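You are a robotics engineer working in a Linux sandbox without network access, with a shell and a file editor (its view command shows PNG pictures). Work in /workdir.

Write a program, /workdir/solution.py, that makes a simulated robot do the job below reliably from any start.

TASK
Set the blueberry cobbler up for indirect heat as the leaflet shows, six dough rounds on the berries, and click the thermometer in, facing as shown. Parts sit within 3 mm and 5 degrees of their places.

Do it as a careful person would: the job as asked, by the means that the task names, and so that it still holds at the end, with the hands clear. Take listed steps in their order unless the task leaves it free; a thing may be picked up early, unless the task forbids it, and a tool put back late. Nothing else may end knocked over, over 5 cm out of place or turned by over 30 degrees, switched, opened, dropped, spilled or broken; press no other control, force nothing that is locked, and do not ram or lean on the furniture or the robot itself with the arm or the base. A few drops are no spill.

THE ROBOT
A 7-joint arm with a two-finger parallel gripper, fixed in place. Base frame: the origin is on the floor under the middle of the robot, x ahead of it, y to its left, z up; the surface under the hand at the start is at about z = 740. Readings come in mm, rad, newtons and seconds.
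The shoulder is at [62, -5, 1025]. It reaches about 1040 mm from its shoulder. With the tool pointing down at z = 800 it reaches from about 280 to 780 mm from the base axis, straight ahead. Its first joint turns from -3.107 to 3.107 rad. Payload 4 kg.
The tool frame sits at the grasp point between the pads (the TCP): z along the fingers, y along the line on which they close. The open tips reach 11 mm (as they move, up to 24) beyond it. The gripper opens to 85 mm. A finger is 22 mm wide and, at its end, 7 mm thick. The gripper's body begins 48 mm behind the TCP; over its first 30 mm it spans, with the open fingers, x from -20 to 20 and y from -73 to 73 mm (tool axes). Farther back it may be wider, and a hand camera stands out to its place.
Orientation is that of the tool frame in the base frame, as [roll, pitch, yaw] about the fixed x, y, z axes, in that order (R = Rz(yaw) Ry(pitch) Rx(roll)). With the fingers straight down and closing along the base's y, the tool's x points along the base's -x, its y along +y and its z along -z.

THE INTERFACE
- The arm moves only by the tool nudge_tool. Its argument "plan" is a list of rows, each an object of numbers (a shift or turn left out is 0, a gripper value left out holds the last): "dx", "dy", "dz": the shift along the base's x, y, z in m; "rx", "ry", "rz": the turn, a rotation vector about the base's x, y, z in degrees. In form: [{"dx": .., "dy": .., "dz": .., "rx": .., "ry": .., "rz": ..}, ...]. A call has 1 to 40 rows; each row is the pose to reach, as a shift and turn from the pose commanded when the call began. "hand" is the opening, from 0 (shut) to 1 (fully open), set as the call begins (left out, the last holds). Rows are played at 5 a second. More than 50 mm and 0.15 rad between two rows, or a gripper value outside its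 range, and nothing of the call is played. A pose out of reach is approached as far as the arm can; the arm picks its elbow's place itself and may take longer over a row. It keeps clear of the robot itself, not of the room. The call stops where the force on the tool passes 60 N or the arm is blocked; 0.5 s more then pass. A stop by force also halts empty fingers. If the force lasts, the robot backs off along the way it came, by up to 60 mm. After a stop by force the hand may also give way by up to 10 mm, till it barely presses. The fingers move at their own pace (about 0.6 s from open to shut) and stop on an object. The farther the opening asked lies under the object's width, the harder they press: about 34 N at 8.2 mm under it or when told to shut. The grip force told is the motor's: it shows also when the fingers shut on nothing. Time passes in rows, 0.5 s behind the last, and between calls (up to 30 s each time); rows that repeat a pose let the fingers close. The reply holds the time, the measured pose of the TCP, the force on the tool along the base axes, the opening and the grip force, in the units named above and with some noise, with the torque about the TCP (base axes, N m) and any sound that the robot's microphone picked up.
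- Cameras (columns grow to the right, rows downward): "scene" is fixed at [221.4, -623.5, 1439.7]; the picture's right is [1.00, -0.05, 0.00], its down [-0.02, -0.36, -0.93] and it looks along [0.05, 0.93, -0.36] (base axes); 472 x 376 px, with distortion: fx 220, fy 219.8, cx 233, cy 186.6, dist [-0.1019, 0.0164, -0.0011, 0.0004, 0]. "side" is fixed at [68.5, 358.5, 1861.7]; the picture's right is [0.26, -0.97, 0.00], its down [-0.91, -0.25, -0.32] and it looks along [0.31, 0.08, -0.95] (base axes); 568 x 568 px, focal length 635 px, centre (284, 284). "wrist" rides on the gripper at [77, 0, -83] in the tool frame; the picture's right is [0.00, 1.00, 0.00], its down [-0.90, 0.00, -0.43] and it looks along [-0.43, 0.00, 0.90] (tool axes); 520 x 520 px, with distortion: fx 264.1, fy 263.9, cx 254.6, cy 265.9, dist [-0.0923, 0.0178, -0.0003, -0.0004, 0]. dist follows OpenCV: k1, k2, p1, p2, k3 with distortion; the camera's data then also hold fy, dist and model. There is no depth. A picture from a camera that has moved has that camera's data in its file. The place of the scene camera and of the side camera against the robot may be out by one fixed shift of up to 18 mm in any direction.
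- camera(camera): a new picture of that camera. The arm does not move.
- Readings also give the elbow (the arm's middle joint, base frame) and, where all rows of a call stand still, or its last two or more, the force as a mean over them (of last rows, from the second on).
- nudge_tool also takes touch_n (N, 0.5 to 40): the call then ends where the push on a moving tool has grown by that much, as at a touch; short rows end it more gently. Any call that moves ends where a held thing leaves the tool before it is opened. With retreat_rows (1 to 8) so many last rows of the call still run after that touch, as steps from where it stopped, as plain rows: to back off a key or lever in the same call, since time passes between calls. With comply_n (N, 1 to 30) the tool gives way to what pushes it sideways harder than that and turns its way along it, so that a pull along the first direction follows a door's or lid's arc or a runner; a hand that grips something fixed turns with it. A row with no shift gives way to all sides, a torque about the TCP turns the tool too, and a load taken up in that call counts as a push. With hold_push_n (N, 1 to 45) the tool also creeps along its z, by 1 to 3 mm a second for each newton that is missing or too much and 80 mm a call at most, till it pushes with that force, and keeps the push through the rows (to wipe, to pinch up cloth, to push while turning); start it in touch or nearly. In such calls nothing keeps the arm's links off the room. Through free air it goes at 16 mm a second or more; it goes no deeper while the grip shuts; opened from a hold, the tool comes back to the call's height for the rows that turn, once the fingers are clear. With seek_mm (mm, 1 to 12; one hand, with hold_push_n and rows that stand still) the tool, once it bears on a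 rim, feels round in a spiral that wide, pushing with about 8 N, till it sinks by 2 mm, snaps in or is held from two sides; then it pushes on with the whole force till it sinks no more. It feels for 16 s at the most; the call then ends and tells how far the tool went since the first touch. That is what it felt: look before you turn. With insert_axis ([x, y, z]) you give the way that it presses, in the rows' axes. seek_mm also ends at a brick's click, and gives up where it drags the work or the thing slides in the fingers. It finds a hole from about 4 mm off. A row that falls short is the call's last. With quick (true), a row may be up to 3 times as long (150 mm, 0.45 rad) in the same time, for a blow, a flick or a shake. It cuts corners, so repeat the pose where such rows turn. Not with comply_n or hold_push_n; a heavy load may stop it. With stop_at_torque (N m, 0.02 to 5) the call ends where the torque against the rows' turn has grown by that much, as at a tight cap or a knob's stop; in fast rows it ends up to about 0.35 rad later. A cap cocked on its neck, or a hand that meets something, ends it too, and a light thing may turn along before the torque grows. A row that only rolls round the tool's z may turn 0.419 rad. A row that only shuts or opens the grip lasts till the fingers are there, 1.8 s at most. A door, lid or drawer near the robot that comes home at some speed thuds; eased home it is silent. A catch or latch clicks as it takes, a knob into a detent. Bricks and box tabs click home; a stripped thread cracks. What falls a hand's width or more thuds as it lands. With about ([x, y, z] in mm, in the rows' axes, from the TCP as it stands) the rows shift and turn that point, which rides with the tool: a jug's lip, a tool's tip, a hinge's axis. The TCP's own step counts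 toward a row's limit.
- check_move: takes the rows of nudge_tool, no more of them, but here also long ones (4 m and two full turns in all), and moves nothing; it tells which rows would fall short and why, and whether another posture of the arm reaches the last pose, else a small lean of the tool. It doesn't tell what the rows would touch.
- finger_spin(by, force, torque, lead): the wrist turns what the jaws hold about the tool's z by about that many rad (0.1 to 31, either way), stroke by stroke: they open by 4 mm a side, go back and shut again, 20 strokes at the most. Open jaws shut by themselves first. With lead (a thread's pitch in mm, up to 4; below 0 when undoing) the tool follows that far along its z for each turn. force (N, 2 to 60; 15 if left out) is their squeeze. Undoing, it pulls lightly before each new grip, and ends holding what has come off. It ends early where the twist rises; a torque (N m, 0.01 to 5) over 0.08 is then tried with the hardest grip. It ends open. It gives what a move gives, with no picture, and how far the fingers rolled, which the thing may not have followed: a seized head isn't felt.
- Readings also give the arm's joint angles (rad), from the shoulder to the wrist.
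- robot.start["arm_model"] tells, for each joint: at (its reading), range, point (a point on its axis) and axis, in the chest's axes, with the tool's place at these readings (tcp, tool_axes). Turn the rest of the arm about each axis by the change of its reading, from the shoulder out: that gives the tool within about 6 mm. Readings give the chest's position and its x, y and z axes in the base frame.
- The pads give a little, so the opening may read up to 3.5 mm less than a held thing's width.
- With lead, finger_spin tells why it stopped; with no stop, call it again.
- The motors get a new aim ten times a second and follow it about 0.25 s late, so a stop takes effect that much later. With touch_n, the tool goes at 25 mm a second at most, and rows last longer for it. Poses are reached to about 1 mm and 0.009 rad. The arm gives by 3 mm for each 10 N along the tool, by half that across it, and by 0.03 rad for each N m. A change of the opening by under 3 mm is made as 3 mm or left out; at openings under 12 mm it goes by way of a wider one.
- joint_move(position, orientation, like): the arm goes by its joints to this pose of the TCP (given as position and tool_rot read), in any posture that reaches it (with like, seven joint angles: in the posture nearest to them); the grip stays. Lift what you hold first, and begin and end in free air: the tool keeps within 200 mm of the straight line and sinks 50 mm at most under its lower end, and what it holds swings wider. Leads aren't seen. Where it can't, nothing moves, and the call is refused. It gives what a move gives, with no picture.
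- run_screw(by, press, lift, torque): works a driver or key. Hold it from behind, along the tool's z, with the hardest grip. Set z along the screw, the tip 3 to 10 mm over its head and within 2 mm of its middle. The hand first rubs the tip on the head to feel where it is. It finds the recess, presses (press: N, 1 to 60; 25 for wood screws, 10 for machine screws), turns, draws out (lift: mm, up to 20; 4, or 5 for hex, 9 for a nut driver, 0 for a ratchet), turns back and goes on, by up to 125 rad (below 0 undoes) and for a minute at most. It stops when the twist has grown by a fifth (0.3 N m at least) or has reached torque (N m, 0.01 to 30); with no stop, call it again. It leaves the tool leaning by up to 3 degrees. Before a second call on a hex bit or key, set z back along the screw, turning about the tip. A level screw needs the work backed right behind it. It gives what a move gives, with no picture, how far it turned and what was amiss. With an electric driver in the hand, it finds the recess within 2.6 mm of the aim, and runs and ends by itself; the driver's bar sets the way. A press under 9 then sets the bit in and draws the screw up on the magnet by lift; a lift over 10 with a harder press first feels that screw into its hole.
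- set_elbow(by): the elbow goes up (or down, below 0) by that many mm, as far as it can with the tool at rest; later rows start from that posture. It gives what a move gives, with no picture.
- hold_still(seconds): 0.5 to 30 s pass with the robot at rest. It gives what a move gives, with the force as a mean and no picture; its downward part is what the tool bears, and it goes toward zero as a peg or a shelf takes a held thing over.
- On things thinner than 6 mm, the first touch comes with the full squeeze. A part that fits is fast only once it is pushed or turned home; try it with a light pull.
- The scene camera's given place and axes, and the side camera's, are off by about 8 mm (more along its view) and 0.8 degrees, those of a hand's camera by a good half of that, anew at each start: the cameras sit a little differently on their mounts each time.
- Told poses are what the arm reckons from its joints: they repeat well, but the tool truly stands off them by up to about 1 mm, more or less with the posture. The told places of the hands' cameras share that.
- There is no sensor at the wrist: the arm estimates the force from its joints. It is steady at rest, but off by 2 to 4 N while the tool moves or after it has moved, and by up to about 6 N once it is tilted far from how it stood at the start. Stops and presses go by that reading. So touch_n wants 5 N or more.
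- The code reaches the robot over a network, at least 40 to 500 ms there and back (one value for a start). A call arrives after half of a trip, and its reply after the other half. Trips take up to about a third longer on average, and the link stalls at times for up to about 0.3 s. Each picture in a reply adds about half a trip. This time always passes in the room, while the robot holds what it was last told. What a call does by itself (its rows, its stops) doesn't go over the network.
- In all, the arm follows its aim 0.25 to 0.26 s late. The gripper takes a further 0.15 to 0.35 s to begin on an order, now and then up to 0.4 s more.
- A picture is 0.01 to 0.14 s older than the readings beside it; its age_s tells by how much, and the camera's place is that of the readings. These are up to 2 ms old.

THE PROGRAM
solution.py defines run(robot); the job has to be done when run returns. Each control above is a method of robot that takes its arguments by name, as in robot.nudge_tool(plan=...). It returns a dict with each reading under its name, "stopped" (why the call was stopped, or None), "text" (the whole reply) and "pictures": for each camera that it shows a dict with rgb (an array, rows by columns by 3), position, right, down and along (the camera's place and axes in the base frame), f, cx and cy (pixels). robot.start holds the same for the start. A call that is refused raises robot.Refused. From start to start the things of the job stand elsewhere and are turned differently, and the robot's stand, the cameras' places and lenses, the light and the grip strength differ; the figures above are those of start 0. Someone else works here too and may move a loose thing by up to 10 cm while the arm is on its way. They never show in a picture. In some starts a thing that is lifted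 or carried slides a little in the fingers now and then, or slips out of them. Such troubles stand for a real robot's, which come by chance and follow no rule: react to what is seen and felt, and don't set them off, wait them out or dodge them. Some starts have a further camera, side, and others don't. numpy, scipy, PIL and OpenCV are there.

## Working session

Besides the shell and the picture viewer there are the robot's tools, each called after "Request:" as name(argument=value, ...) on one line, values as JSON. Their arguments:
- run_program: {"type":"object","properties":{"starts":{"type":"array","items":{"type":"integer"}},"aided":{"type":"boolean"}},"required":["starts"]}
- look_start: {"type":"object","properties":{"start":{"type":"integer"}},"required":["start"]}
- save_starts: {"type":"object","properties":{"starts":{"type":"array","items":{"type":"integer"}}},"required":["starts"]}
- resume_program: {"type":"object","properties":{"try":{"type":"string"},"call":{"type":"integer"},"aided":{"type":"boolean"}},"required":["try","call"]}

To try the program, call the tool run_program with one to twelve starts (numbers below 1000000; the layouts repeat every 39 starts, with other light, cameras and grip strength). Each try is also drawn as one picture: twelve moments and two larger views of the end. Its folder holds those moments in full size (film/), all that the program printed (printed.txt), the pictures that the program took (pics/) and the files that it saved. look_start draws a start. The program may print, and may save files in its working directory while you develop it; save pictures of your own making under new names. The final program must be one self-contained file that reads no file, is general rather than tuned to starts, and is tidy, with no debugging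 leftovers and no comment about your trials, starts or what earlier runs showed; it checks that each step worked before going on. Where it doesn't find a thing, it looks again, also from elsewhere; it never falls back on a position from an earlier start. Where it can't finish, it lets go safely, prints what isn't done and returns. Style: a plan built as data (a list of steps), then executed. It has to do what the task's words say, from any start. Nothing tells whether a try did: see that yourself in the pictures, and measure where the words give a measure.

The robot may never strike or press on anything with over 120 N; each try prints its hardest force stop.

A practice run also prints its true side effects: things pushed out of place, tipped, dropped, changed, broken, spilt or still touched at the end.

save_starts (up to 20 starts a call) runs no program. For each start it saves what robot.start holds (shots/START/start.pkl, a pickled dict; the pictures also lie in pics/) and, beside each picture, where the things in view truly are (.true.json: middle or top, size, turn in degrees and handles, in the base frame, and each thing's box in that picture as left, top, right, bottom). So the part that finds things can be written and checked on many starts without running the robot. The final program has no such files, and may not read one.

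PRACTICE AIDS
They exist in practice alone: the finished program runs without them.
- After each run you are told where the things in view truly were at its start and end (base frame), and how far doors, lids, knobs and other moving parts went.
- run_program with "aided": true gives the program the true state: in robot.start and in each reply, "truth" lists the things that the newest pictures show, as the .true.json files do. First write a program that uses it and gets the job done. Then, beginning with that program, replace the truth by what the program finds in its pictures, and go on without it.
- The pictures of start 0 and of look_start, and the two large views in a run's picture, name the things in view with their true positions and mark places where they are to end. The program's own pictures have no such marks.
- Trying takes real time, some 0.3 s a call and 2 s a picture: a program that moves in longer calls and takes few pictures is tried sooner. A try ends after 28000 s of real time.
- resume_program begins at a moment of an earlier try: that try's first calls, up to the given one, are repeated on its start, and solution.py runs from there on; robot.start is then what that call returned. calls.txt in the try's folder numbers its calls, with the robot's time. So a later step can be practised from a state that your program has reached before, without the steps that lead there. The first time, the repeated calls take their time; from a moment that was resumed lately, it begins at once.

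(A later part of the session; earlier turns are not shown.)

```bash
cd /workdir && sed -n 940,1400p solution.py
```

```text
                for enter, cost in ((28, 1), (21, 1.4)) for towards in (0, 180) for lean in (0, 12, 24, 35)]
STANDING_GRIPS = [Grip(pads(hand(0, lean), (7, 0, 2.5), 46), opening, 30, (42, 49), opening, cost + narrow)
                  for lean, cost in ((50, 0), (42, .2), (56, .2)) for opening, narrow in ((60, 0), (53, .2))]
FACE_GRIPS = [Grip(inverse(UPRIGHT) @ pads(hand(towards, lean), (0, 0, 7), 14), 34, 0, (11, 18), 34, abs(lean) / 60)
              for towards in (90, -90) for lean in (0, 12, -12, 24, 35)]

# How a held part may slip: from one of the `guesses` on, with a `freedom` as in `fit`. A slip is made up for once a
# shift or turn passes its `notice`; those without one vanish as the part is set down.
Slipping = namedtuple("Slipping", "shape guesses freedom notice")
NEVER = np.inf
WALL_SLIPS = [shift(x=-6), shift(x=6), shift(z=6), *[turn("y", angle) for angle in range(-40, 41, 4) if angle]]
SAGS = [turn("x", angle) for angle in (-18, -12, -6, 6, 12, 18)]
DIAL_SLIPS = [*[shift(**{axis: by}) for axis in "xz" for by in (-5, 5)],
              *[turn("y", pitch) @ turn("z", spin) for pitch in range(-30, 31, 10) for spin in range(-21, 22, 7)]]
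SHIELD_SLIPPING = Slipping(SHIELD, WALL_SLIPS, vec(3, .5, 3, 5, 5, .5), vec(2.7, NEVER, 4.5, NEVER, 3, NEVER))
TRIVET_SLIPPING = SHIELD_SLIPPING._replace(shape=HELD_TRIVET)
DISH_SLIPPING = SHIELD_SLIPPING._replace(shape=DISH, guesses=WALL_SLIPS + SAGS)
DIAL_SLIPPING = Slipping(HELD_THERMOMETER, DIAL_SLIPS, vec(2, .5, 2, 1, 3, 3), vec(2.7, NEVER, 2.7, NEVER, 3.5, 2.5))

# `afar` is the shape to search for and `sure` the support that counts as seen. `levels` are the heights over the
# table at which the part may lie flat; the last is the one in the stack.
Part = namedtuple("Part", "shape afar sure levels solids grips slipping", defaults=((), None))

GRATE_PART = Part(GRATE, GRATE, .5, (0,), [
    slab(146, 96, 0, GRATE_TOP), slab(10.5, 10.5, 0, SOCKET_TOP, 10.5, at=SOCKET_PLACE[:2]),
    *[slab(14, 14, 0, 26, at=(x - 14, y)) for x in (-110, 110) for y in (-75, 75)]])
SHIELD_PART = Part(SHIELD, SHIELD, .7, (0, 17.4), [slab(115, 80, 0, 3, 10), slab(115, 80, 0, 20, 10, 3)],
                   SHIELD_GRIPS, SHIELD_SLIPPING)
TRIVET_PART = Part(TRIVET, TRIVET, .7, (0, 21.2), [slab(109.5, 74.5, 0, 30)], TRIVET_GRIPS, TRIVET_SLIPPING)
DISH_PART = Part(DISH, DISH, .48, (0, 51.2), [
    slab(88, 59, 0, 34, 20), slab(94, 65.5, 0, 50.5, 24, 5.7), *[slab(15, 28, 42, 50, at=(x, 0)) for x in (-112, 112)]],
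    DISH_GRIPS, DISH_SLIPPING)
ROUND_PART = Part(ROUND, ROUND_FROM_AFAR, .5, (10, 18, 27.4, 38, 115.2, 95.2), [slab(22, 22, -10, 10, 22)], ROUND_GRIPS)
THERMOMETER_PART = Part(THERMOMETER, DIAL, .62, (7.7, 15.7, 25.1), [
    slab(23, 23, -7.5, 7.5, 23), slab(16, 4, -4, 4, at=(39, 0)), slab(3, 8, -7.5, 7.5, at=(37, 0))],
    RIM_GRIPS + COLLAR_GRIPS, DIAL_SLIPPING)
BOARD_PART = Part(BOARD, BOARD, .45, (0,), [slab(115, 65, 0, 8)])
BLOCK_PART = Part(BLOCK, BLOCK, .85, (0,), [slab(30, 30, 0, 22)])
LEAFLET_PART = Part(LEAFLET, LEAFLET_FOOT, .7, (2,), [
    Solid(turn("x", 63) @ shift(0, 149, -20), vec(214, 152, 22), 0, 0), slab(214, 60, 0, 140, at=(0, 135))])


class Thing:
    """A part on the table. `home` is where it was found, `spot` its place on the grate once its turn has come.
    `droop` is how far its edge may sink unseen while it is carried."""

    def __init__(self, part, pose=None):
        self.part, self.pose, self.home, self.spot = part, pose, None, None
        self.fallen = False
        self.name = part.shape.name
        self.small = min(part.shape.size[:2]) < 30
        self.droop = 0 if self.small else 20

    def solids(self):
        return posed(self.pose, self.part.solids)

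    def top(self):
        return apply(self.pose, (0, 0, self.part.shape.size[2]))

    def footprint(self):
        return self.pose, self.part.afar.size

    def steep(self):
        """Whether the thing leans so far that it has to be laid flat before it can be put in its place."""
        return tilt(self.pose) > (STEEP if self.small else 6)

    def spins(self):
        """The turns that leave the thing looking the same."""
        return [turn("z", angle) for angle in np.arange(0, 360, self.part.shape.symmetry or 7.5)]

    def turned_like(self, other):
        """Of the poses that leave the thing looking the same, the one nearest to the other pose."""
        return min((self.pose @ spin for spin in self.spins()), key=lambda pose: gap(pose, other)[1])


# ---------------------------------------------------------------------------------------------------- looking about

TABLE_HEIGHT = 740.
# What to look for, in this order: how many, the support that counts, and whether the job needs them by then. The dial
# and a round are of one size, so those that show beyond doubt come first.
WANTED = [(LEAFLET_PART, 1, None, False), (SHIELD_PART, 1, None, True), (DISH_PART, 1, None, True),
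          (TRIVET_PART, 1, None, True), (THERMOMETER_PART, 1, .87, False), (ROUND_PART, 6, .68, False),
          (THERMOMETER_PART, 1, None, True), (ROUND_PART, 6, None, True), (BLOCK_PART, 1, None, False),
          (BOARD_PART, 1, None, False)]
# Views of the grate, as spin and slant; spots to look at, along the grate and away from the robot.
GRATE_VIEWS = (-100, 0), (-50, 25), (0, 0), (45, -20), (95, 0)
FIRST_SPOTS = (300, -10), (0, -150), (-280, -110)
ALL_SPOTS = (-360, 40), (-330, -200), (0, -220), (330, -200), (360, 110), (0, 0)


class OutOfView(Trouble):
    pass


def raised(tool, lift):
    inward = unit((SHOULDER - place(tool)) * (1, 1, 0))
    return max((shift(*lift * (UP + k * inward)) @ tool for k in (0, .5, 1)), key=lambda pose: min(ease(pose), 0))


class Bench:
    """What is known of the table, and the moves of the empty hand that find it out."""

    def __init__(self, robot):
        self.arm = Arm(robot)
        self.table = TABLE_HEIGHT
        self.things, self.walls = [], []
        self.grate, self.area = None, np.zeros((0, 2))
        self.askews = cycle((0, 20, -20))

    def all_of(self, part):
        return [thing for thing in self.things if thing.part is part]

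    def solids(self, but=None):
        fixed = [slab(2000, 2000, self.table - 50, self.table), slab(60, 60, 0, SHOULDER[2] + 70, 60, at=SHOULDER[:2])]
        return fixed + self.walls + [solid for thing in self.things if thing is not but for solid in thing.solids()]

    def front(self):
        """The grate's pose, turned so that y points away from the robot."""
        away = self.grate.pose[:3, 1] @ (place(self.grate.pose) - SHOULDER) > 0
        return self.grate.pose @ turn("z", 0 if away else 180)

    def room(self, tools):
        return clearances(swept(tools, hand_points(round(self.arm.opening))), self.solids()).min()

    def travel(self, goal):
        start = self.arm.pose
        needed = min(30, self.room([start]) - 3, self.room([goal]) - 3)
        length, angle = gap(start, goal)
        if length < 130 and angle < 20 and self.room([blend(start, goal, k / 8) for k in range(8)]) > needed:
            return self.arm.go(goal)
        for lift in (0, 60, 130, 200):
            first, last = raised(start, lift), raised(goal, lift)
            joints = joints_for(first) if lift else self.arm.joints
            if self.room([tool_at(q) for q in np.linspace(joints, joints_for(last), 24)]) > needed:
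                break
        if lift:
            self.arm.go(first)
        self.arm.swing(last)
        if lift:
            self.arm.go(goal)

    def view(self, target, height, spin=0., slant=0., aside=0.):
        """A shot of the target, from as nearly straight above as the arm and the room allow."""
        azimuth = bearing(target)
        sideways = turn("z", azimuth)[:3, 1]
        outwards = 0, 6, -6, 12, -12, 18, -18, 24, -24, 30, 36, 42
        for higher, outward, more in product((0, 35, 70, 120), outwards, (0, 35, -35)):
            tool = turn(sideways, -outward) @ hand(azimuth + spin + more, 10 + slant)
            sight = (tool @ turn("y", -10))[:3, 2]
            tool[:3, 3] = target - (height + higher) * sight + aside * sideways - apply(tool, place(CAMERA))
            if ease(tool) > .03 and self.room([tool]) > 25:
                self.travel(tool)
                return self.arm.shoot()
        raise OutOfView("there is no way to look there")

    def views(self, spots, height):
        shots = []
        for target in apply(self.front(), [(*spot, 0) for spot in spots]):
            with suppress(OutOfView):
                shots.append(self.view(target, height))
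        return shots

    def sight(self, thing, shots, guess):
        """Fits a thing from a guess; one that seems to lie flat on something is fitted as lying flat."""
        shape = thing.part.shape
        on_grate = shape.name in (SHIELD.name, TRIVET.name) and guess[2, 3] > self.table + 10
        if on_grate:
            loose = best_fit(shape, shots, [guess @ shift(x, y) for x, y in product((0, -7, 7), repeat=2)], LOOSE)
        elif shape is THERMOMETER:
            loose = fit_thermometer(shots, guess)
        elif shape is LEAFLET:
            return fit(shape, shots, guess, vec(30, 30, 3, 1, 1, 10), 10.)
        elif shape is ROUND:
            loose = fit_round(shots, guess, [AS_IT_IS, UPSIDE_DOWN] if thing.fallen else [AS_IT_IS])
            unmoved = thing.pose is not None and gap(loose.pose, thing.pose)[0] < 6
            if not (unmoved or any(is_dough(shot, loose.pose) for shot in shots)):
                loose = loose._replace(support=.68 * loose.support)
        else:
            loose = fit(shape, shots, guess, LOOSE)
        drop = min(self.table + vec(*thing.part.levels) - loose.pose[2, 3], key=abs)
        pose, side = loose.pose, UPSIDE_DOWN if tilt(loose.pose) > 90 else AS_IT_IS
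        if abs(drop) < 4 and tilt(pose @ side) < (9 if thing.small else 3):
            lying = shift(z=drop) @ level(pose) @ side @ turn("y", -1 if shape is THERMOMETER else 0)
            if on_grate and shape is TRIVET:
                flat = fit(TRIVET_FRAME, shots, lying, FLAT, 4.5)
            else:
                flat = fit(shape, shots, lying, FLAT if shape.symmetry else FLAT * NO_SPIN, 3.)
            if flat.support > loose.support - .1:
                pose = flat.pose
        if shape is ROUND and thing.fallen:
            pose = true_side_up(shots, pose, thing.pose)
        return loose._replace(pose=pose)

    def seek(self, thing, shots, centre, radius, sure=None):
        """The poses within `radius` of `centre` at which the shots seem to show a thing, the likeliest first. A thing
        that was seen before and now doesn't show well as lying flat may have fallen."""
        part, foot, close = thing.part, vec(*centre[:2], self.table), radius < 200
        apart, most_doubt = (19, 4) if close or thing.pose is None else (30, 10)
        others = [other for other in self.things if other is not thing and other.part is not BOARD_PART
                  and (thing.small or not other.small)]

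        def vacant(pose):
            return not any(other.small and gap(other.pose, pose)[0] < apart for other in others)

        def sighted(guesses, least, handicap=0.):
            found = [self.sight(thing, best_pair(shots, part.afar, guess), guess) for guess in filter(vacant, guesses)]
            return [(support - handicap, pose) for pose, support, doubt in found
                    if support > least and doubt < most_doubt and vacant(pose)]

        guesses = [] if thing.pose is None else [thing.pose]
        for height in part.levels[:1] if thing.pose is None else part.levels:
            taken = [other.footprint() for other in others if abs(other.pose[2, 3] - self.table - height) < 12]
            guesses += search(part.afar, shots, shift(*foot + height * UP), radius, 7 if thing.fallen else 3, taken)
        if part is THERMOMETER_PART:
            guesses += [face @ shift(z=-7) for shot in shots for face in plain_discs(shot, 21.3, self.table + 19)
                        if np.linalg.norm((place(face) - centre)[:2]) < radius]
        sightings = sighted(guesses, sure or part.sure)
        if thing.pose is not None and all(thing.fallen and support < .8 for support, _ in sightings):
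            if part is ROUND_PART:
                heights = range(22, 123, 10) if close else [22]
                sightings += sighted(tumbled_rounds(shots, foot, radius, heights), .68, .05)
            elif close and not thing.small:
                sightings += sighted(tumbled(part.shape, shots, foot, radius), part.sure + .05, .05)
        poses = []
        for _, pose in sorted(sightings, key=itemgetter(0), reverse=True):
            if all(gap(pose, better)[0] > 60 for better in poses):
                poses.append(pose)
        return poses

    def whereabouts(self, thing):
        """Poses to look for a thing at: where it was, then where it seems to be from higher up and from all over."""
        yield thing.pose
        for spots in [apply(inverse(self.front()), place(thing.pose))[:2]], ALL_SPOTS:
            yield from self.seek(thing, self.views(spots, 340), place(self.grate.pose), 600)[:4]

    def look_closely(self, thing, guess):
        """Measures a thing from close above a guess, and returns the shots if it is there."""
        for _ in range(3):
            stereo = thing.small or tilt(guess) > 6
            shots = [self.view(Thing(thing.part, guess).top(), 190 if thing.small else 250, aside=aside)
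                     for aside in ((-60, 60) if stereo else (0,))]
            poses = self.seek(thing, shots, place(guess), 110)
            if not poses:
                break
            thing.pose = poses[0]
            self.fence_off()
            if gap(thing.pose, guess)[0] < 30 and (stereo or tilt(thing.pose) < 6):
                return shots
            guess = thing.pose
        return None

    def locate(self, thing):
        """Finds a thing, measures it from close above, and returns those shots."""
        for guess in self.whereabouts(thing):
            with suppress(OutOfView):
                shots = self.look_closely(thing, guess)
                if shots:
                    return shots
        raise Trouble(f"the {thing.name} isn't to be found")

    def find_grate(self):
        """Looks out over the table in one direction after another, and returns the shots."""
        start = bearing(place(self.arm.pose))
        foot = vec(*SHOULDER[:2], self.table)
        shots = []
        for azimuth in sorted(range(-75, 76, 30), key=lambda azimuth: abs(azimuth - .65 * start)):
            ahead, tool = turn("z", azimuth)[:3, 0], hand(azimuth, 25)
            tool[:3, 3] = foot + 480 * ahead + 500 * UP - apply(tool, place(CAMERA))
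            self.travel(tool)
            shot = self.arm.shoot()
            shots.append(shot)
            guesses = search(GRATE, [shot], shift(*foot + 620 * ahead), 350, 3)
            best = best_fit(GRATE, [shot], guesses, vec(30, 30, 10, 1, 1, 15))
            if best.support > .8 and shot.shows(shot.project(apply(best.pose, GRATE.edges[0].points))).mean() > .8:
                self.grate = Thing(GRATE_PART, level(best.pose))
                self.things = [self.grate]
                return shots
        raise Trouble("the grate isn't to be found")

    def survey(self):
        """Finds the grate, how the camera sits on the hand, and all the other things."""
        self.arm.mount, self.things, self.walls = None, [], []
        askew = next(self.askews)
        shots = self.find_grate()
        close = [self.view(self.grate.top(), 315, spin + askew, slant) for spin, slant in GRATE_VIEWS]
        shots += close + self.views(FIRST_SPOTS, 420)
        self.arm.mount = find_mount(shots)
        for shot in shots:
            shot.seat(self.arm.mount)
        grate = fit_grate(GRATE, close, vec(*place(self.grate.pose)[:2], TABLE_HEIGHT), 60, LEVEL)
        if grate.support < GRATE_PART.sure + .15:
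            raise Trouble("the grate doesn't show clearly")
        ends = [level(grate.pose) @ spin for spin in self.grate.spins()]
        sockets = [fit(SOCKET, close, end @ shift(*SOCKET_PLACE), vec(1, 1, .1, .01, .01, .01), 3.).support
                   for end in ends]
        if max(sockets) < min(sockets) + .25:
            raise Trouble("the grate's socket doesn't show clearly")
        self.grate.pose = ends[np.argmax(sockets)]
        self.table = self.grate.pose[2, 3]
        self.find_parts(shots)
        self.fence_off()

    def find_parts(self, shots):
        """Finds the things round the grate. Where a needed one doesn't show, it looks from more places."""
        further = [ALL_SPOTS]
        for part, count, sure, needed in WANTED:
            region = (apply(self.front(), (0, 170, 0)), 200) if part is LEAFLET_PART else (place(self.grate.pose), 600)
            while len(self.all_of(part)) < count:
                thing = Thing(part)
                poses = self.seek(thing, shots, *region, sure)
                if poses:
                    thing.pose = thing.home = poses[0]
                    self.things.append(thing)
                elif not needed:
                    break
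                elif further:
                    shots = shots + self.views(further.pop(), 320)
                else:
                    raise Trouble(f"a {thing.name} isn't to be found")

    def fence_off(self):
        """The table is known to reach wherever things have lain; what stands beyond that to the sides isn't known."""
        points = np.vstack([self.area, *[surface(thing.solids(), 30)[:, :2] for thing in self.things]])
        self.area = cv2.convexHull(points.astype(np.float32))[:, 0]
        along = (self.area - place(self.grate.pose)[:2]) @ self.grate.pose[:2, 0]
        ends = along.min() - 270, along.max() + 270
        self.walls = posed(self.grate.pose, [slab(200, 600, 0, 330, at=(x, 0)) for x in ends])


# ---------------------------------------------------------------------------------------------------- handling

class NoGrip(Trouble):
    pass


# In the tool's frame, `taken` is the held thing's pose as the fingers shut, `offset` its pose after lasting slips, and
# `sag` how it hangs from there till it is set down. `origin` is where it lay.
Hold = namedtuple("Hold", "thing grip taken offset sag origin")
STACK = vec(-14, 0, 0)
BEARERS = {TRIVET.name: SHIELD_PART, DISH.name: TRIVET_PART, ROUND.name: DISH_PART}
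# What shows of the part beneath, the spot on it to look at, and the slant to look with.
SHOWS_BENEATH = {TRIVET.name: (SHIELD_RIM, (0, 0, 20), 0), DISH.name: (TRIVET_FRONT, (0, -72, 25), 20)}
STANDING_HEIGHT = 45.
ROOMY = 13.
FELT = .6  # The least grip force that tells a round from empty fingers.
TOLERANCE, DOUBT = 3., .6  # How far off its place a part may be, and by how much that may be mismeasured.
# How far off its place a part may be left, at one go after another. The trivet may yet be dragged as the dish lands,
# and both of them carry the places of other parts.
LIMITS = TOLERANCE - vec(.9, .7, .5, .3)
STRICTER = {TRIVET.name: .5, DISH.name: .3}
DISH_RECOIL = 1.  # How far the dish springs back towards the hand as the fingers open.


def cheapest(candidates, cost):
    """The three cheapest candidates that are possible at all, each after its cost."""
    priced = sorted(((cost(candidate), candidate) for candidate in candidates), key=itemgetter(0))
    return [pair for pair in priced[:3] if pair[0] < np.inf]


def tipped(thing, poses, angles):
    """A small thing tipped about its y from these flat poses, with its lowest edge still on the table."""
    length, _, height = thing.part.solids[0].half
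    return [shift(z=length * abs(sine(angle)) + height * (abs(sine(angle + 90)) - 1)) @ pose @ turn("y", angle)
            for pose in poses for angle in angles]


def ways(start, goal, hold):
    """Ways for the tool to bring a held thing over the goal: first those that keep it level, low ones first."""
    tool = inverse(hold.offset)
    spin = heading((goal @ tool)[:3, 1]) - heading((start @ tool)[:3, 1])
    righted = turn("z", -spin) @ goal
    righted[:3, 3] = place(start)
    if gap(start, righted)[1] < 30:
        start = righted
    height = max(start[2, 3], goal[2, 3])
    inward = unit((SHOULDER - (place(start) + place(goal)) / 2) * (1, 1, 0))
    timings = (0, 1), (.4, 1), (0, .6), (.3, .7)
    for extra, bow, total, (begin, end) in product((0, 20, 45, 80), (0, 60, -50, 130), both_ways(spin), timings):
        way = []
        for share in np.linspace(0, 1, 25):
            turned = np.clip((share - begin) / (end - begin), 0, 1)
            pose = turn("z", total * turned) @ blend(start, righted, turned)
            pose[:3, 3] = place(start) + share * (place(goal) - place(start) + 4 * (1 - share) * bow * inward)
            pose[2, 3] = height + extra
            way.append(pose @ tool)
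        yield way
    for extra in (20, 60, 110, 170, 230):
        ends = [joints_for(raised(pose @ tool, height + extra - pose[2, 3])) for pose in (start, goal)]
        way = [tool_at(joints) for joints in np.linspace(*ends, 25)]
        if hold.thing.small or max(tilt(pose @ hold.offset) for pose in way) < 15:
            yield way


class Job(Bench):
    def __init__(self, robot):
        super().__init__(robot)
        self.hold = None
        self.standing = None
        self.dial_up = False

    def choose(self, thing, grips, goals, limit=np.inf):
        """The easiest and roomiest grip and goal between which the thing can be carried; a goal that is tipped up
        counts against itself. The thing's pose is turned to suit the grip."""
        solids, options = self.solids(thing), []
        starts = [thing.pose @ spin for spin in thing.spins()]
        for grip in grips:
            taking = cheapest(starts, lambda start: risk(start @ grip.tool, grip.enter, solids)
                              + gap(start @ grip.tool, self.arm.pose)[1] / 1500)
            leaving = taking and cheapest(goals, lambda goal: risk(goal @ grip.tool, grip.leave, solids)
                                          + tilt(goal) / 90)
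            for (first, start), (last, goal) in product(taking, leaving):
                wrist = abs(joints_for(start @ grip.tool) - joints_for(goal @ grip.tool))[4:].sum()
                options.append((grip.cost + first + last + wrist / 30, grip, start, goal))
        for cost, grip, start, goal in sorted(options, key=itemgetter(0))[:25]:
            taken = inverse(grip.tool)
            hold = Hold(thing, grip, taken, taken, np.eye(4), start)
            lifted, hovering = shift(z=40 + thing.droop) @ start, shift(z=20 + thing.droop) @ goal
            if cost < limit and self.way_to(hovering, hold, lifted @ grip.tool, 7.):
                thing.pose = start
                return grip, goal
        raise NoGrip(f"there is no way to take the {thing.name}")

    def go_down(self, thing, tool):
        self.arm.follow([tool], 40, touch_n=8)
        if gap(self.arm.pose, tool)[0] > 3:
            self.arm.go(backed(self.arm.pose, 50))
            raise Trouble(f"the fingers met something on the way to the {thing.name}")

    def close_on(self, thing, grip):
        """From just above a thing, goes down round it and shuts the fingers."""
        tool = thing.pose @ grip.tool
        self.go_down(thing, tool)
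        self.arm.set_opening(grip.shut)
        x, _, z = place(inverse(self.arm.pose) @ tool)
        taken = shift(x, 0, z) @ inverse(grip.tool)
        self.hold = Hold(thing, grip, taken, taken, np.eye(4), thing.pose)
        self.feel_hold()

    def hover(self, thing, grip):
        if abs(self.arm.opening - grip.enter) > 2:
            self.arm.set_opening(grip.enter)
        self.travel(backed(thing.pose @ grip.tool, 50))

    def check_there(self, thing, leeway):
        """Makes sure that a thing hasn't been moved while the hand was on its way, and returns the shot."""
        shot = self.arm.shoot()
        near = fit(thing.part.shape, [shot], thing.pose, vec(10, 10, 3, 3, 3, 5))
        least = .25 if thing.part is ROUND_PART else .53
        if near.support < least or gap(near.pose, thing.pose)[0] > leeway:
            self.arm.go(backed(self.arm.pose, 30))
            raise Trouble(f"the {thing.name} isn't where it was")
        return shot

    def take(self, thing, shots, grips, goals, limit=np.inf):
        """Lifts a thing, just seen in the shots, in a grip that suits one of the goals, and returns that goal."""
        grip, goal = self.choose(thing, grips, goals, limit)
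        self.hover(thing, grip)
        shot = self.check_there(thing, 8 if thing.small else 4.5)
        before = thing.pose
        if thing.small:
            thing.pose = self.sight(thing, [shot, *shots], thing.pose).pose
```

```bash
cd /workdir && sed -n 1400,1860p solution.py
```

```text
            thing.pose = self.sight(thing, [shot, *shots], thing.pose).pose
        if gap(before, thing.pose)[1] > 5 or risk(thing.pose @ grip.tool, grip.enter, self.solids(thing)) == np.inf:
            grip, goal = self.choose(thing, grips, goals, limit)
            self.hover(thing, grip)
        if not thing.steep():
            self.go_down(thing, backed(thing.pose @ grip.tool, 14 if thing.small else 22))
            self.check_there(thing, 9)
        self.close_on(thing, grip)
        self.arm.follow([shift(z=40 + thing.droop) @ self.arm.pose], 60)
        self.see_hold()
        return goal

    def feel_hold(self):
        thing, grip, _, offset, sag, _ = self.hold
        thing.pose = self.arm.pose @ sag @ offset
        if not grip.reads[0] < self.arm.opening < grip.reads[1]:
            self.give_up_hold()

    def give_up_hold(self):
        thing = self.hold.thing
        thing.fallen = True
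        self.release()
        raise Trouble(f"the {thing.name} isn't in the fingers")

    def see_round(self, pose):
        """Fits the held round from this pose on. Its grip is too light always to be felt."""
        shots = [self.arm.shoot()]
        support = fit(ROUND, shots, pose, vec(5, 1, 3, 5, 10, .001), 12.).support
        if support < .36 and self.arm.reply["gripper_force"] < FELT:
            self.give_up_hold()
        return fit(ROUND, shots, pose, vec(5, 1, .01, .01, .01, .001), 12.)

    def see_hold(self):
        """Checks that the thing is still held, and measures how it has sagged, slid and pitched in the fingers."""
        self.feel_hold()
        thing, taken, offset = self.hold.thing, self.hold.taken, self.hold.offset
        if thing.part is ROUND_PART:
            if self.arm.reply["gripper_force"] < FELT:
                self.see_round(thing.pose)
            return None
        shape, guesses, freedom, notice = thing.part.slipping
        shot, most = self.arm.shoot(), thing.part.sure - .25
        pinch = taken if thing.small else shift(z=fingertip(self.arm.opening) - 8)
        pivot, rest = self.arm.pose @ pinch, inverse(pinch) @ taken
        for guess in [np.eye(4), inverse(pinch) @ offset @ inverse(rest), *guesses]:
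            seen = fit(shape, [shot], pivot @ guess @ rest, freedom, 5. if thing.small else 8., pivot=pivot)
            slip = inverse(pivot) @ seen.pose @ inverse(rest)
            step = np.r_[place(slip), rotation_between(np.eye(4), slip)]
            moved = (abs(step) > notice).any()
            worth = seen.support - .12 * moved - .002 * abs(step).sum()
            if worth > most:
                most = worth
                lasting = step * (notice < NEVER if moved else vec(0 if thing.small else .5, 0, 0, 0, 0, 0))
                slid, hanging = (pinch @ twist(np.r_[lasting[:3], turns[3:]]) @ rest for turns in (lasting, step))
                self.hold = self.hold._replace(offset=slid, sag=hanging @ inverse(slid))
                thing.pose = seen.pose
        return shot

    def way_to(self, goal, hold, tool, least=0.):
        """The first way from this pose of the tool that the arm can follow with room to spare, or else the roomiest.
        It climbs as late as it can."""
        solids, body = self.solids(hold.thing), surface(hold.thing.part.solids, 20)
        body[body[:, 2] < 1, 2] -= hold.thing.droop
        points = np.vstack([apply(hold.offset, body), apply(hold.sag @ hold.offset, body),
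                            hand_points(max(hold.grip.shut, hold.grip.reads[0]))])

        def room_along(way):
            slack = max(min(0, ease(way[0]), ease(way[-1])) - .03, -.25)
            if any(ease(pose) < slack for pose in way) or abs(np.diff(list(map(joints_for, way)), axis=0)).max() > 1:
                return -np.inf
            return clearances(swept(way, points), solids, 20.).min()

        best, most = None, least
        for way in ways(tool @ hold.offset, goal, hold):
            room = room_along(way)
            if room > most:
                best, most = way, room
            if room > ROOMY:
                break
        if most > ROOMY:
            climb = (best[0] @ hold.offset)[2, 3] - (tool @ hold.offset)[2, 3]
            for done in range(24, 7, -2):
                way = [shift(z=-climb * np.clip((done - k) / 8, 0, 1)) @ pose for k, pose in enumerate(best)]
                if room_along(way) > ROOMY:
                    return way
        return best

    def carry(self, goal):
        """Brings the held thing to a pose in free air, and looks at how it sits there."""
        for _ in range(3):
            way = self.way_to(goal, self.hold, self.arm.pose)
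            if way is None:
                break
            if all(gap(self.arm.pose, leg[-1])[0] < .5 or self.arm.follow(leg)
                   for leg in (way[:1], way[1:], [goal @ inverse(self.hold.offset)])):
                return self.see_hold()
            if "left" not in (self.arm.reply["stopped"] or ""):
                break
            self.see_hold()
        raise Trouble(f"the {self.hold.thing.name} couldn't be carried")

    def line_up(self, tool):
        """Brings the tool exactly to a pose close by."""
        for _ in range(2):
            if max(gap(self.arm.pose, tool)) > .4:
                self.arm.follow([tool], 60)

    def first_touch(self, goal):
        """The tool's pose at which the lowest edge of the held thing, as it hangs, is at its place in the goal."""
        thing, _, _, offset, sag, _ = self.hold
        tool = goal @ inverse(offset)
        hanging = tool @ sag @ offset
        lowest = -np.sign(hanging[2, :3]) * (abs(hanging[2, :3]) > .02) * (*thing.part.solids[0].half[:2], 0)
        return shift(*apply(goal, lowest) - apply(hanging, lowest)) @ tool

    def lower(self, goal):
        """Sets the held thing down on its lowest edge and lets it settle about that. A round that proves to have slid
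        is moved over."""
        thing = self.hold.thing
        for _ in range(3):
            touch, rest = self.first_touch(goal), goal @ inverse(self.hold.offset)
            self.line_up(shift(z=8) @ touch)
            self.arm.follow([touch, rest, shift(z=-1 if thing.small else -3) @ rest], 40, touch_n=10)
            self.feel_hold()
            if thing.part is not ROUND_PART or tilt(goal) > 1:
                break
            seen = self.see_round(goal)
            slide = (place(seen.pose) - place(goal)) @ np.cross(self.arm.pose[:3, 1], UP)
            if seen.support < .35 or abs(slide) < 2:
                break
            self.hold = self.hold._replace(offset=inverse(self.arm.pose) @ seen.pose)
            self.arm.follow([shift(z=6) @ self.arm.pose], 40)

    def release(self):
        (thing, grip, _, offset, *_), self.hold = self.hold, None
        thing.pose = self.arm.pose @ offset
        self.arm.set_opening(max(grip.leave, self.arm.opening + 3))
        clear = backed(self.arm.pose, 25)
        self.arm.go(clear, raised(clear, 35), speed=100)

    def put(self, goal):
        self.carry(shift(z=20 + self.hold.thing.droop) @ self.first_touch(goal) @ self.hold.offset)
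        self.lower(goal)
        self.release()

    def free_places(self, thing):
        """Poses for a small thing on free parts of the table, those first where it can best be taken again."""
        solids = self.solids(thing)
        centre = vec(*place(self.grate.pose)[:2], self.table + thing.part.levels[0])
        spots = [centre + (x, y, 0) for x in range(-560, 561, 35) for y in range(-560, 561, 35)]
        spots = [spot for spot in spots if cv2.pointPolygonTest(self.area, tuple(spot[:2]), True) > 35]
        spots.sort(key=lambda spot: abs(np.linalg.norm(spot - SHOULDER) - 650) / 20
                   - clearances(spot, solids[1:], 80.).min())
        angles, grip = ((range(-90, 91, 30), STANDING_GRIPS[0]) if thing.part is THERMOMETER_PART
                        else (range(0, 360, 30), STEEP_GRIPS[1]))
        poses = [shift(*spot) @ turn("z", bearing(spot) + angle) for spot in spots[:24] for angle in angles]
        body = surface(thing.part.solids, 12)
        poses = [pose for pose in poses if clearances(apply(pose, body), solids[1:]).min() > 10]
        return sorted(poses, key=lambda pose: risk(pose @ grip.tool, grip.enter, solids))

    def lay_aside(self, thing, shots):
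        """Lays a thing that lies awkwardly flat on the table. A small one may be let go tipped up, to drop flat.
        A round that is upside down is stood on its edge, to be laid down the other way next."""
        grips, goals = thing.part.grips, [thing.home @ spin for spin in thing.spins()]
        if thing.part is THERMOMETER_PART:
            goals = tipped(thing, self.free_places(thing)[:14], (0, -12, -24))
        elif thing.part is ROUND_PART:
            grips = STEEP_GRIPS + EDGE_GRIPS
            goals = tipped(thing, self.free_places(thing)[:40], (0, 18, 36, 90, 100, 180))
        thing.fallen = True
        self.put(self.take(thing, shots, grips, goals))

    def let_go(self):
        """After trouble: puts back what is still held, or else sets it down where it is."""
        with suppress(*MISHAPS):
            if self.hold is not None:
                self.feel_hold()
                self.put(self.hold.origin)
        with suppress(Trouble):
            if self.hold is not None:
                self.arm.follow([shift(z=self.table + 5 - self.hold.thing.pose[2, 3]) @ self.arm.pose], 40, touch_n=8)
                self.release()

    # ------------------------------------------------------------------------------------------------ the stack

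    def places_of(self, thing):
        """Where a thing belongs: going by the grate, and going by the part that bears it."""
        by_grate = self.grate.pose @ shift(*STACK + (*thing.spot, thing.part.levels[-1]))
        if thing.name not in BEARERS:
            return by_grate, by_grate
        bearer, = self.all_of(BEARERS[thing.name])
        by_bearer = level(bearer.turned_like(by_grate)) @ shift(*thing.spot)
        by_bearer[2, 3] = by_grate[2, 3]
        return by_grate, blend(by_grate, by_bearer, .75 if bearer.part is TRIVET_PART else 1)

    def inspect(self):
        """Measures the grate and what is on top of it from straight above, and returns the things that are seen."""
        stacked = [thing for thing in self.things
                   if thing.spot is not None and gap(thing.pose, self.places_of(thing)[0])[0] < 30]
        covers = [(thing.pose, (92, 64, 50)) for thing in stacked if thing.part is DISH_PART]
        centre = apply(self.grate.pose, STACK + GRATE_TOP * UP)
        shot = self.view(centre, 300, wrap(yaw(self.front()) + 90 - bearing(centre)))
        frame = GRATE._replace(edges=GRATE.edges[:1]) if stacked else GRATE
        grate = fit(frame, [shot], self.grate.pose, FLAT, 5., covers)
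        if grate.support < GRATE_PART.sure:
            grate = fit_grate(frame, [shot], place(self.grate.pose), 120, FLAT)
            if grate.support < GRATE_PART.sure + .2:
                raise Trouble("the grate doesn't show clearly")
        before, self.grate.pose = self.grate.pose, level(Thing(GRATE_PART, grate.pose).turned_like(self.grate.pose))
        if gap(before, self.grate.pose)[0] > 2.5:
            for thing in stacked:
                thing.pose = self.grate.pose @ inverse(before) @ thing.pose
        seen, highest = [], max((thing.part.levels[-1] for thing in stacked), default=0)
        for thing in stacked:
            if thing.part.levels[-1] < highest and thing.part is not DISH_PART:
                continue
            guess = shift(z=self.table + thing.part.levels[-1] - thing.pose[2, 3]) @ level(thing.pose)
            sighting = fit(ROUND, [shot], guess, FLAT * NO_SPIN) if thing.small else self.sight(thing, [shot], guess)
            if sighting.support > thing.part.sure - .1:
                thing.pose = sighting.pose
                seen.append(thing)
        return seen

    def bearer_has_stayed(self, thing):
        """Measures the part beneath a large thing by what shows of it. It may have been dragged."""
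        if thing.name not in SHOWS_BENEATH:
            return True
        bearer, = self.all_of(BEARERS[thing.name])
        shape, spot, slant = SHOWS_BENEATH[thing.name]
        pose = bearer.turned_like(self.front())
        target = apply(pose, spot)
        shot = self.view(target, 260, wrap(yaw(pose) + 90 - bearing(target)), slant)
        guesses = [pose @ shift(x, y) for x in range(-12, 13, 4) for y in (-4, 0, 4)]
        moved, unmoved = (best_fit(shape, [shot], starts, FLAT, 3.) for starts in (guesses, [pose]))
        seen = moved if moved.support > unmoved.support + .04 else unmoved
        if seen.support > .68:
            bearer.pose = seen.pose
        return self.miss(bearer) < 2.8

    def miss(self, thing):
        """How far a thing is off its places at worst. The dish may be 1 mm more off where the outer rounds lie."""
        misses = []
        for goal in self.places_of(thing):
            pose = thing.turned_like(goal)
            if abs(pose[2, 3] - goal[2, 3]) > 4 or gap(pose, goal)[1] > 4 and not thing.small:
                return np.inf
            misses.append(np.hypot(*(place(pose) - place(goal))[:2]))
            if thing.part is DISH_PART:
                misses += [np.hypot(*(apply(pose, spot) - apply(goal, spot))[:2]) - 1
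                           for spot in product((-56, 56), (-28, 28), [0])]
        return max(misses)

    def stack(self, part, spot=(0, 0)):
        """Puts a part in its place on the grate, and corrects it till it is seen to sit well."""
        thing = next((thing for thing in self.all_of(part) if thing.spot == spot), None)
        if thing is None:
            thing = max((thing for thing in self.all_of(part) if thing.spot is None), key=self.elbow_room)
            thing.spot = spot
        trim = np.zeros(3)
        for limit in LIMITS - STRICTER.get(thing.name, 0):
            shots = self.lying_flat(thing)
            goal = blend(*self.places_of(thing), .5)
            recoil = shift(y=DISH_RECOIL if part is DISH_PART else 0)
            goals = [shift(*trim) @ goal @ spin @ recoil for spin in thing.spins()]
            try:
                self.put(self.take(thing, shots, part.grips, goals))
            except NoGrip:
                if self.miss(thing) > TOLERANCE + DOUBT:
                    raise
                print(f"A {thing.name} stays about {self.miss(thing):.1f} mm off its place: no grip fits there.")
                return
            if thing not in self.inspect():
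                continue
            if not self.bearer_has_stayed(thing):
                self.take_off(thing, self.locate(thing))
                continue
            miss = self.miss(thing)
            if limit < miss < 4:
                trim[:2] += (place(blend(*self.places_of(thing), .5)) - place(thing.pose))[:2] / 2
            if miss < limit and thing.fallen and part is ROUND_PART:
                self.locate(thing)
            if miss < limit and not thing.steep():
                return
        raise Trouble(f"the {thing.name} doesn't come to sit in its place")

    def take_off(self, thing, shots):
        """Lays a thing aside. A large one may have moved its bearer, which is then put right."""
        self.lay_aside(thing, shots)
        for bearer in [] if thing.small else self.all_of(BEARERS.get(thing.name)):
            if bearer not in self.inspect() or self.miss(bearer) > LIMITS[0]:
                self.stack(bearer.part)

    def lying_flat(self, thing):
        """Finds a thing, lays it flat if it leans too far, and returns the shots."""
        for _ in range(5):
            shots = self.locate(thing)
            if not thing.steep():
                return shots
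            self.take_off(thing, shots)
        raise Trouble(f"the {thing.name} doesn't come to lie flat")

    def elbow_room(self, thing):
        others = [solid for other in self.things if other is not thing and other.part is not BOARD_PART
                  for solid in other.solids()]
        return clearances(thing.top(), others, 100.).min()

    # ------------------------------------------------------------------------------------------------ the thermometer

    def clear_parts(self):
        """Takes the thermometer away where it leans on a part that is to be lifted."""
        thing, = self.all_of(THERMOMETER_PART)
        parts = [solid for other in self.things if other.part.grips and not other.small for solid in other.solids()]
        if tilt(thing.pose) > 15 and clearances(surface(thing.solids(), 8), parts).min() < 8:
            self.lay_aside(thing, self.locate(thing))

    def in_socket(self, angle):
        """The thermometer standing loosely in the socket, its top side facing this way from the grate's x."""
        return self.grate.pose @ shift(*SOCKET_PLACE + STANDING_HEIGHT * UP) @ turn("z", angle) @ UPRIGHT

    def turn_to_front(self, standing):
        """The easiest way to turn the standing thermometer's dial to the front: how easy, the grip and the turn."""
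        spin = yaw(self.grate.pose) + (-90 if self.dial_up else 90) - heading(standing[:3, 2])
        options = []
        for grip, total in product(FACE_GRIPS, both_ways(spin)):
            poses = [about(place(standing), turn("z", angle)) @ standing for angle in np.linspace(0, total, 19)]
            slack = min(.3, ease(backed(standing @ grip.tool, 50)), *(ease(pose @ grip.tool) for pose in poses))
            options.append((slack - grip.cost / 2 - abs(total) / 2000, grip, poses))
        return max(options, key=itemgetter(0))

    def standing_goals(self):
        return [pose for pose in map(self.in_socket, range(0, 360, 10)) if self.turn_to_front(pose)[0] > -.15]

    def stand_thermometer(self, thing):
        """Takes the lying thermometer by its rim and stands its peg in the socket, and returns how it stands."""
        goals, shots = self.standing_goals(), self.locate(thing)
        try:
            goal = self.take(thing, shots, STANDING_GRIPS, goals, 3.5)
        except NoGrip:
            self.lay_aside(thing, shots)
            goal = self.take(thing, self.locate(thing), STANDING_GRIPS, goals)
        shot = self.carry(shift(z=24) @ goal)
        self.dial_up = shows_print(shot, thing.pose)
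        if self.turn_to_front(goal)[0] < -.15:
            raise Trouble("the thermometer's other side is up")
        expected = self.grate.pose @ shift(*SOCKET_PLACE)
        socket = fit(SOCKET, [shot], expected, vec(2, 2, .01, .01, .01, .01))
        if socket.support > .5:
            goal = shift(*(place(socket.pose) - place(expected)) / 2) @ goal
        for aside in (0, 0), (0, 0), (0, 3), (0, -3), (3, 0), (-3, 0), (0, 6), (0, -6):
            aim = goal @ shift(0, *aside) @ inverse(self.hold.offset)
            self.line_up(shift(z=15) @ aim)
            self.arm.follow([aim], 12, touch_n=7)
            if self.arm.pose[2, 3] < aim[2, 3] + 7.5:
                spiral = [turn("z", angle) @ shift(.5 + angle / 720, 0, 5 - angle / 90) for angle in range(0, 721, 60)]
                self.arm.follow([shift(*place(step)) @ aim for step in spiral] + [shift(z=-3) @ aim], 10)
            self.see_hold()
            tip = apply(thing.pose, (55, 0, 0)) - apply(goal, (STANDING_HEIGHT, 0, 0))
            if np.hypot(*tip[:2]) < 6 and tip[2] < -7 and tilt(thing.pose @ inverse(UPRIGHT)) < 12:
                self.release()
                return goal
            self.arm.go(shift(z=20) @ self.arm.pose, speed=60)
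            self.see_hold()
        raise Trouble("the thermometer doesn't go into the socket")

    def press(self, depth, force):
        """Pushes straight down step by step till it clicks, by `depth` and with `force` at most. Each step makes up
        for how the arm gives way sideways. Where it goes hard, the thermometer is rocked in the socket."""
        start, mouth = self.arm.pose, apply(self.grate.pose, SOCKET_PLACE - 4 * UP)
        for count in range(30):
            clicked, sunk = self.arm.clicked, start[2, 3] - self.arm.pose[2, 3]
            lower = shift(z=-sunk - (1.5 if clicked else 2)) @ start
            hard = self.arm.reply["wrist_force"][2] > 22 and not clicked and count % 2
            rocking = [about(mouth, turn(turn("z", angle)[:3, 0], 2.5)) @ lower for angle in range(0, 361, 45) if hard]
            self.arm.nudge([lower, *rocking, lower])
            if clicked or self.arm.reply["stopped"] or self.arm.reply["wrist_force"][2] > force or sunk > depth:
                return

    def poke(self, grip):
        """Presses on the standing thermometer with the shut fingers."""
        self.arm.set_opening(0)
        on_top = shift(z=16) @ self.standing @ grip.tool
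        self.travel(shift(z=25) @ on_top)
        if not self.arm.follow([shift(z=-10) @ on_top], 20, touch_n=8):
            self.press(14, 52)
        self.arm.go(shift(z=60) @ self.arm.pose)

    def click_in(self):
        """Stands the thermometer in the socket, turns its dial to the front and presses it home."""
        thing, = self.all_of(THERMOMETER_PART)
        if self.standing is None:
            self.standing = self.stand_thermometer(thing)
            self.arm.clicked = False
        thing.pose = self.standing
        _, grip, poses = self.turn_to_front(self.standing)
        self.hover(thing, grip)
        try:
            self.close_on(thing, grip)
        except Trouble:
            thing.pose = shift(*place(self.standing))
            self.locate(thing)
            self.standing = None
            raise
        self.arm.go(*[pose @ grip.tool for pose in poses])
        self.standing = poses[-1]
        self.press(11, 36)
        self.release()
        thing.pose = self.standing
        if not self.arm.clicked:
            self.poke(grip)
        if not self.arm.clicked:
            raise Trouble("the thermometer doesn't click in")

    def look_over(self):
        """Checks the filled dish, and puts right a dough round that has been pushed aside."""
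        seen = self.inspect()
        for thing in self.all_of(ROUND_PART):
            if thing not in seen or self.miss(thing) > LIMITS[2]:
                self.stack(ROUND_PART, thing.spot)


# ---------------------------------------------------------------------------------------------------- the plan

Step = namedtuple("Step", "aim action arguments", defaults=((),))
PLAN = [
    Step("finding the grate and the parts", Job.survey),
    Step("freeing the parts to be lifted", Job.clear_parts),
    Step("the heat shield on the grate", Job.stack, (SHIELD_PART,)),
    Step("the trivet in the shield", Job.stack, (TRIVET_PART,)),
    Step("the dish on the trivet", Job.stack, (DISH_PART,)),
    *[Step(f"the {row} {column} dough round", Job.stack, (ROUND_PART, (x, y)))
      for row, y in (("front", -28), ("back", 28)) for column, x in (("middle", 0), ("left", -56), ("right", 56))],
    Step("a look over the six rounds", Job.look_over),
    Step("the thermometer clicked in, facing the front", Job.click_in),
    Step("the last look over the cobbler", Job.look_over),
]
ATTEMPTS = 8


def carry_out(job, step):
    """Tries a step till it works, and tells whether it did."""
    for _ in range(ATTEMPTS):
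        try:
            step.action(job, *step.arguments)
            return True
        except MISHAPS as trouble:
            print(f"Trouble with {step.aim}: {trouble}.")
            job.let_go()
    return False


def run(robot):
    job = Job(robot)
    for number, step in enumerate(PLAN):
        if not carry_out(job, step):
            print("Not done: " + "; ".join(step.aim for step in PLAN[number:]) + ".")
            return
    print("Done.")
```

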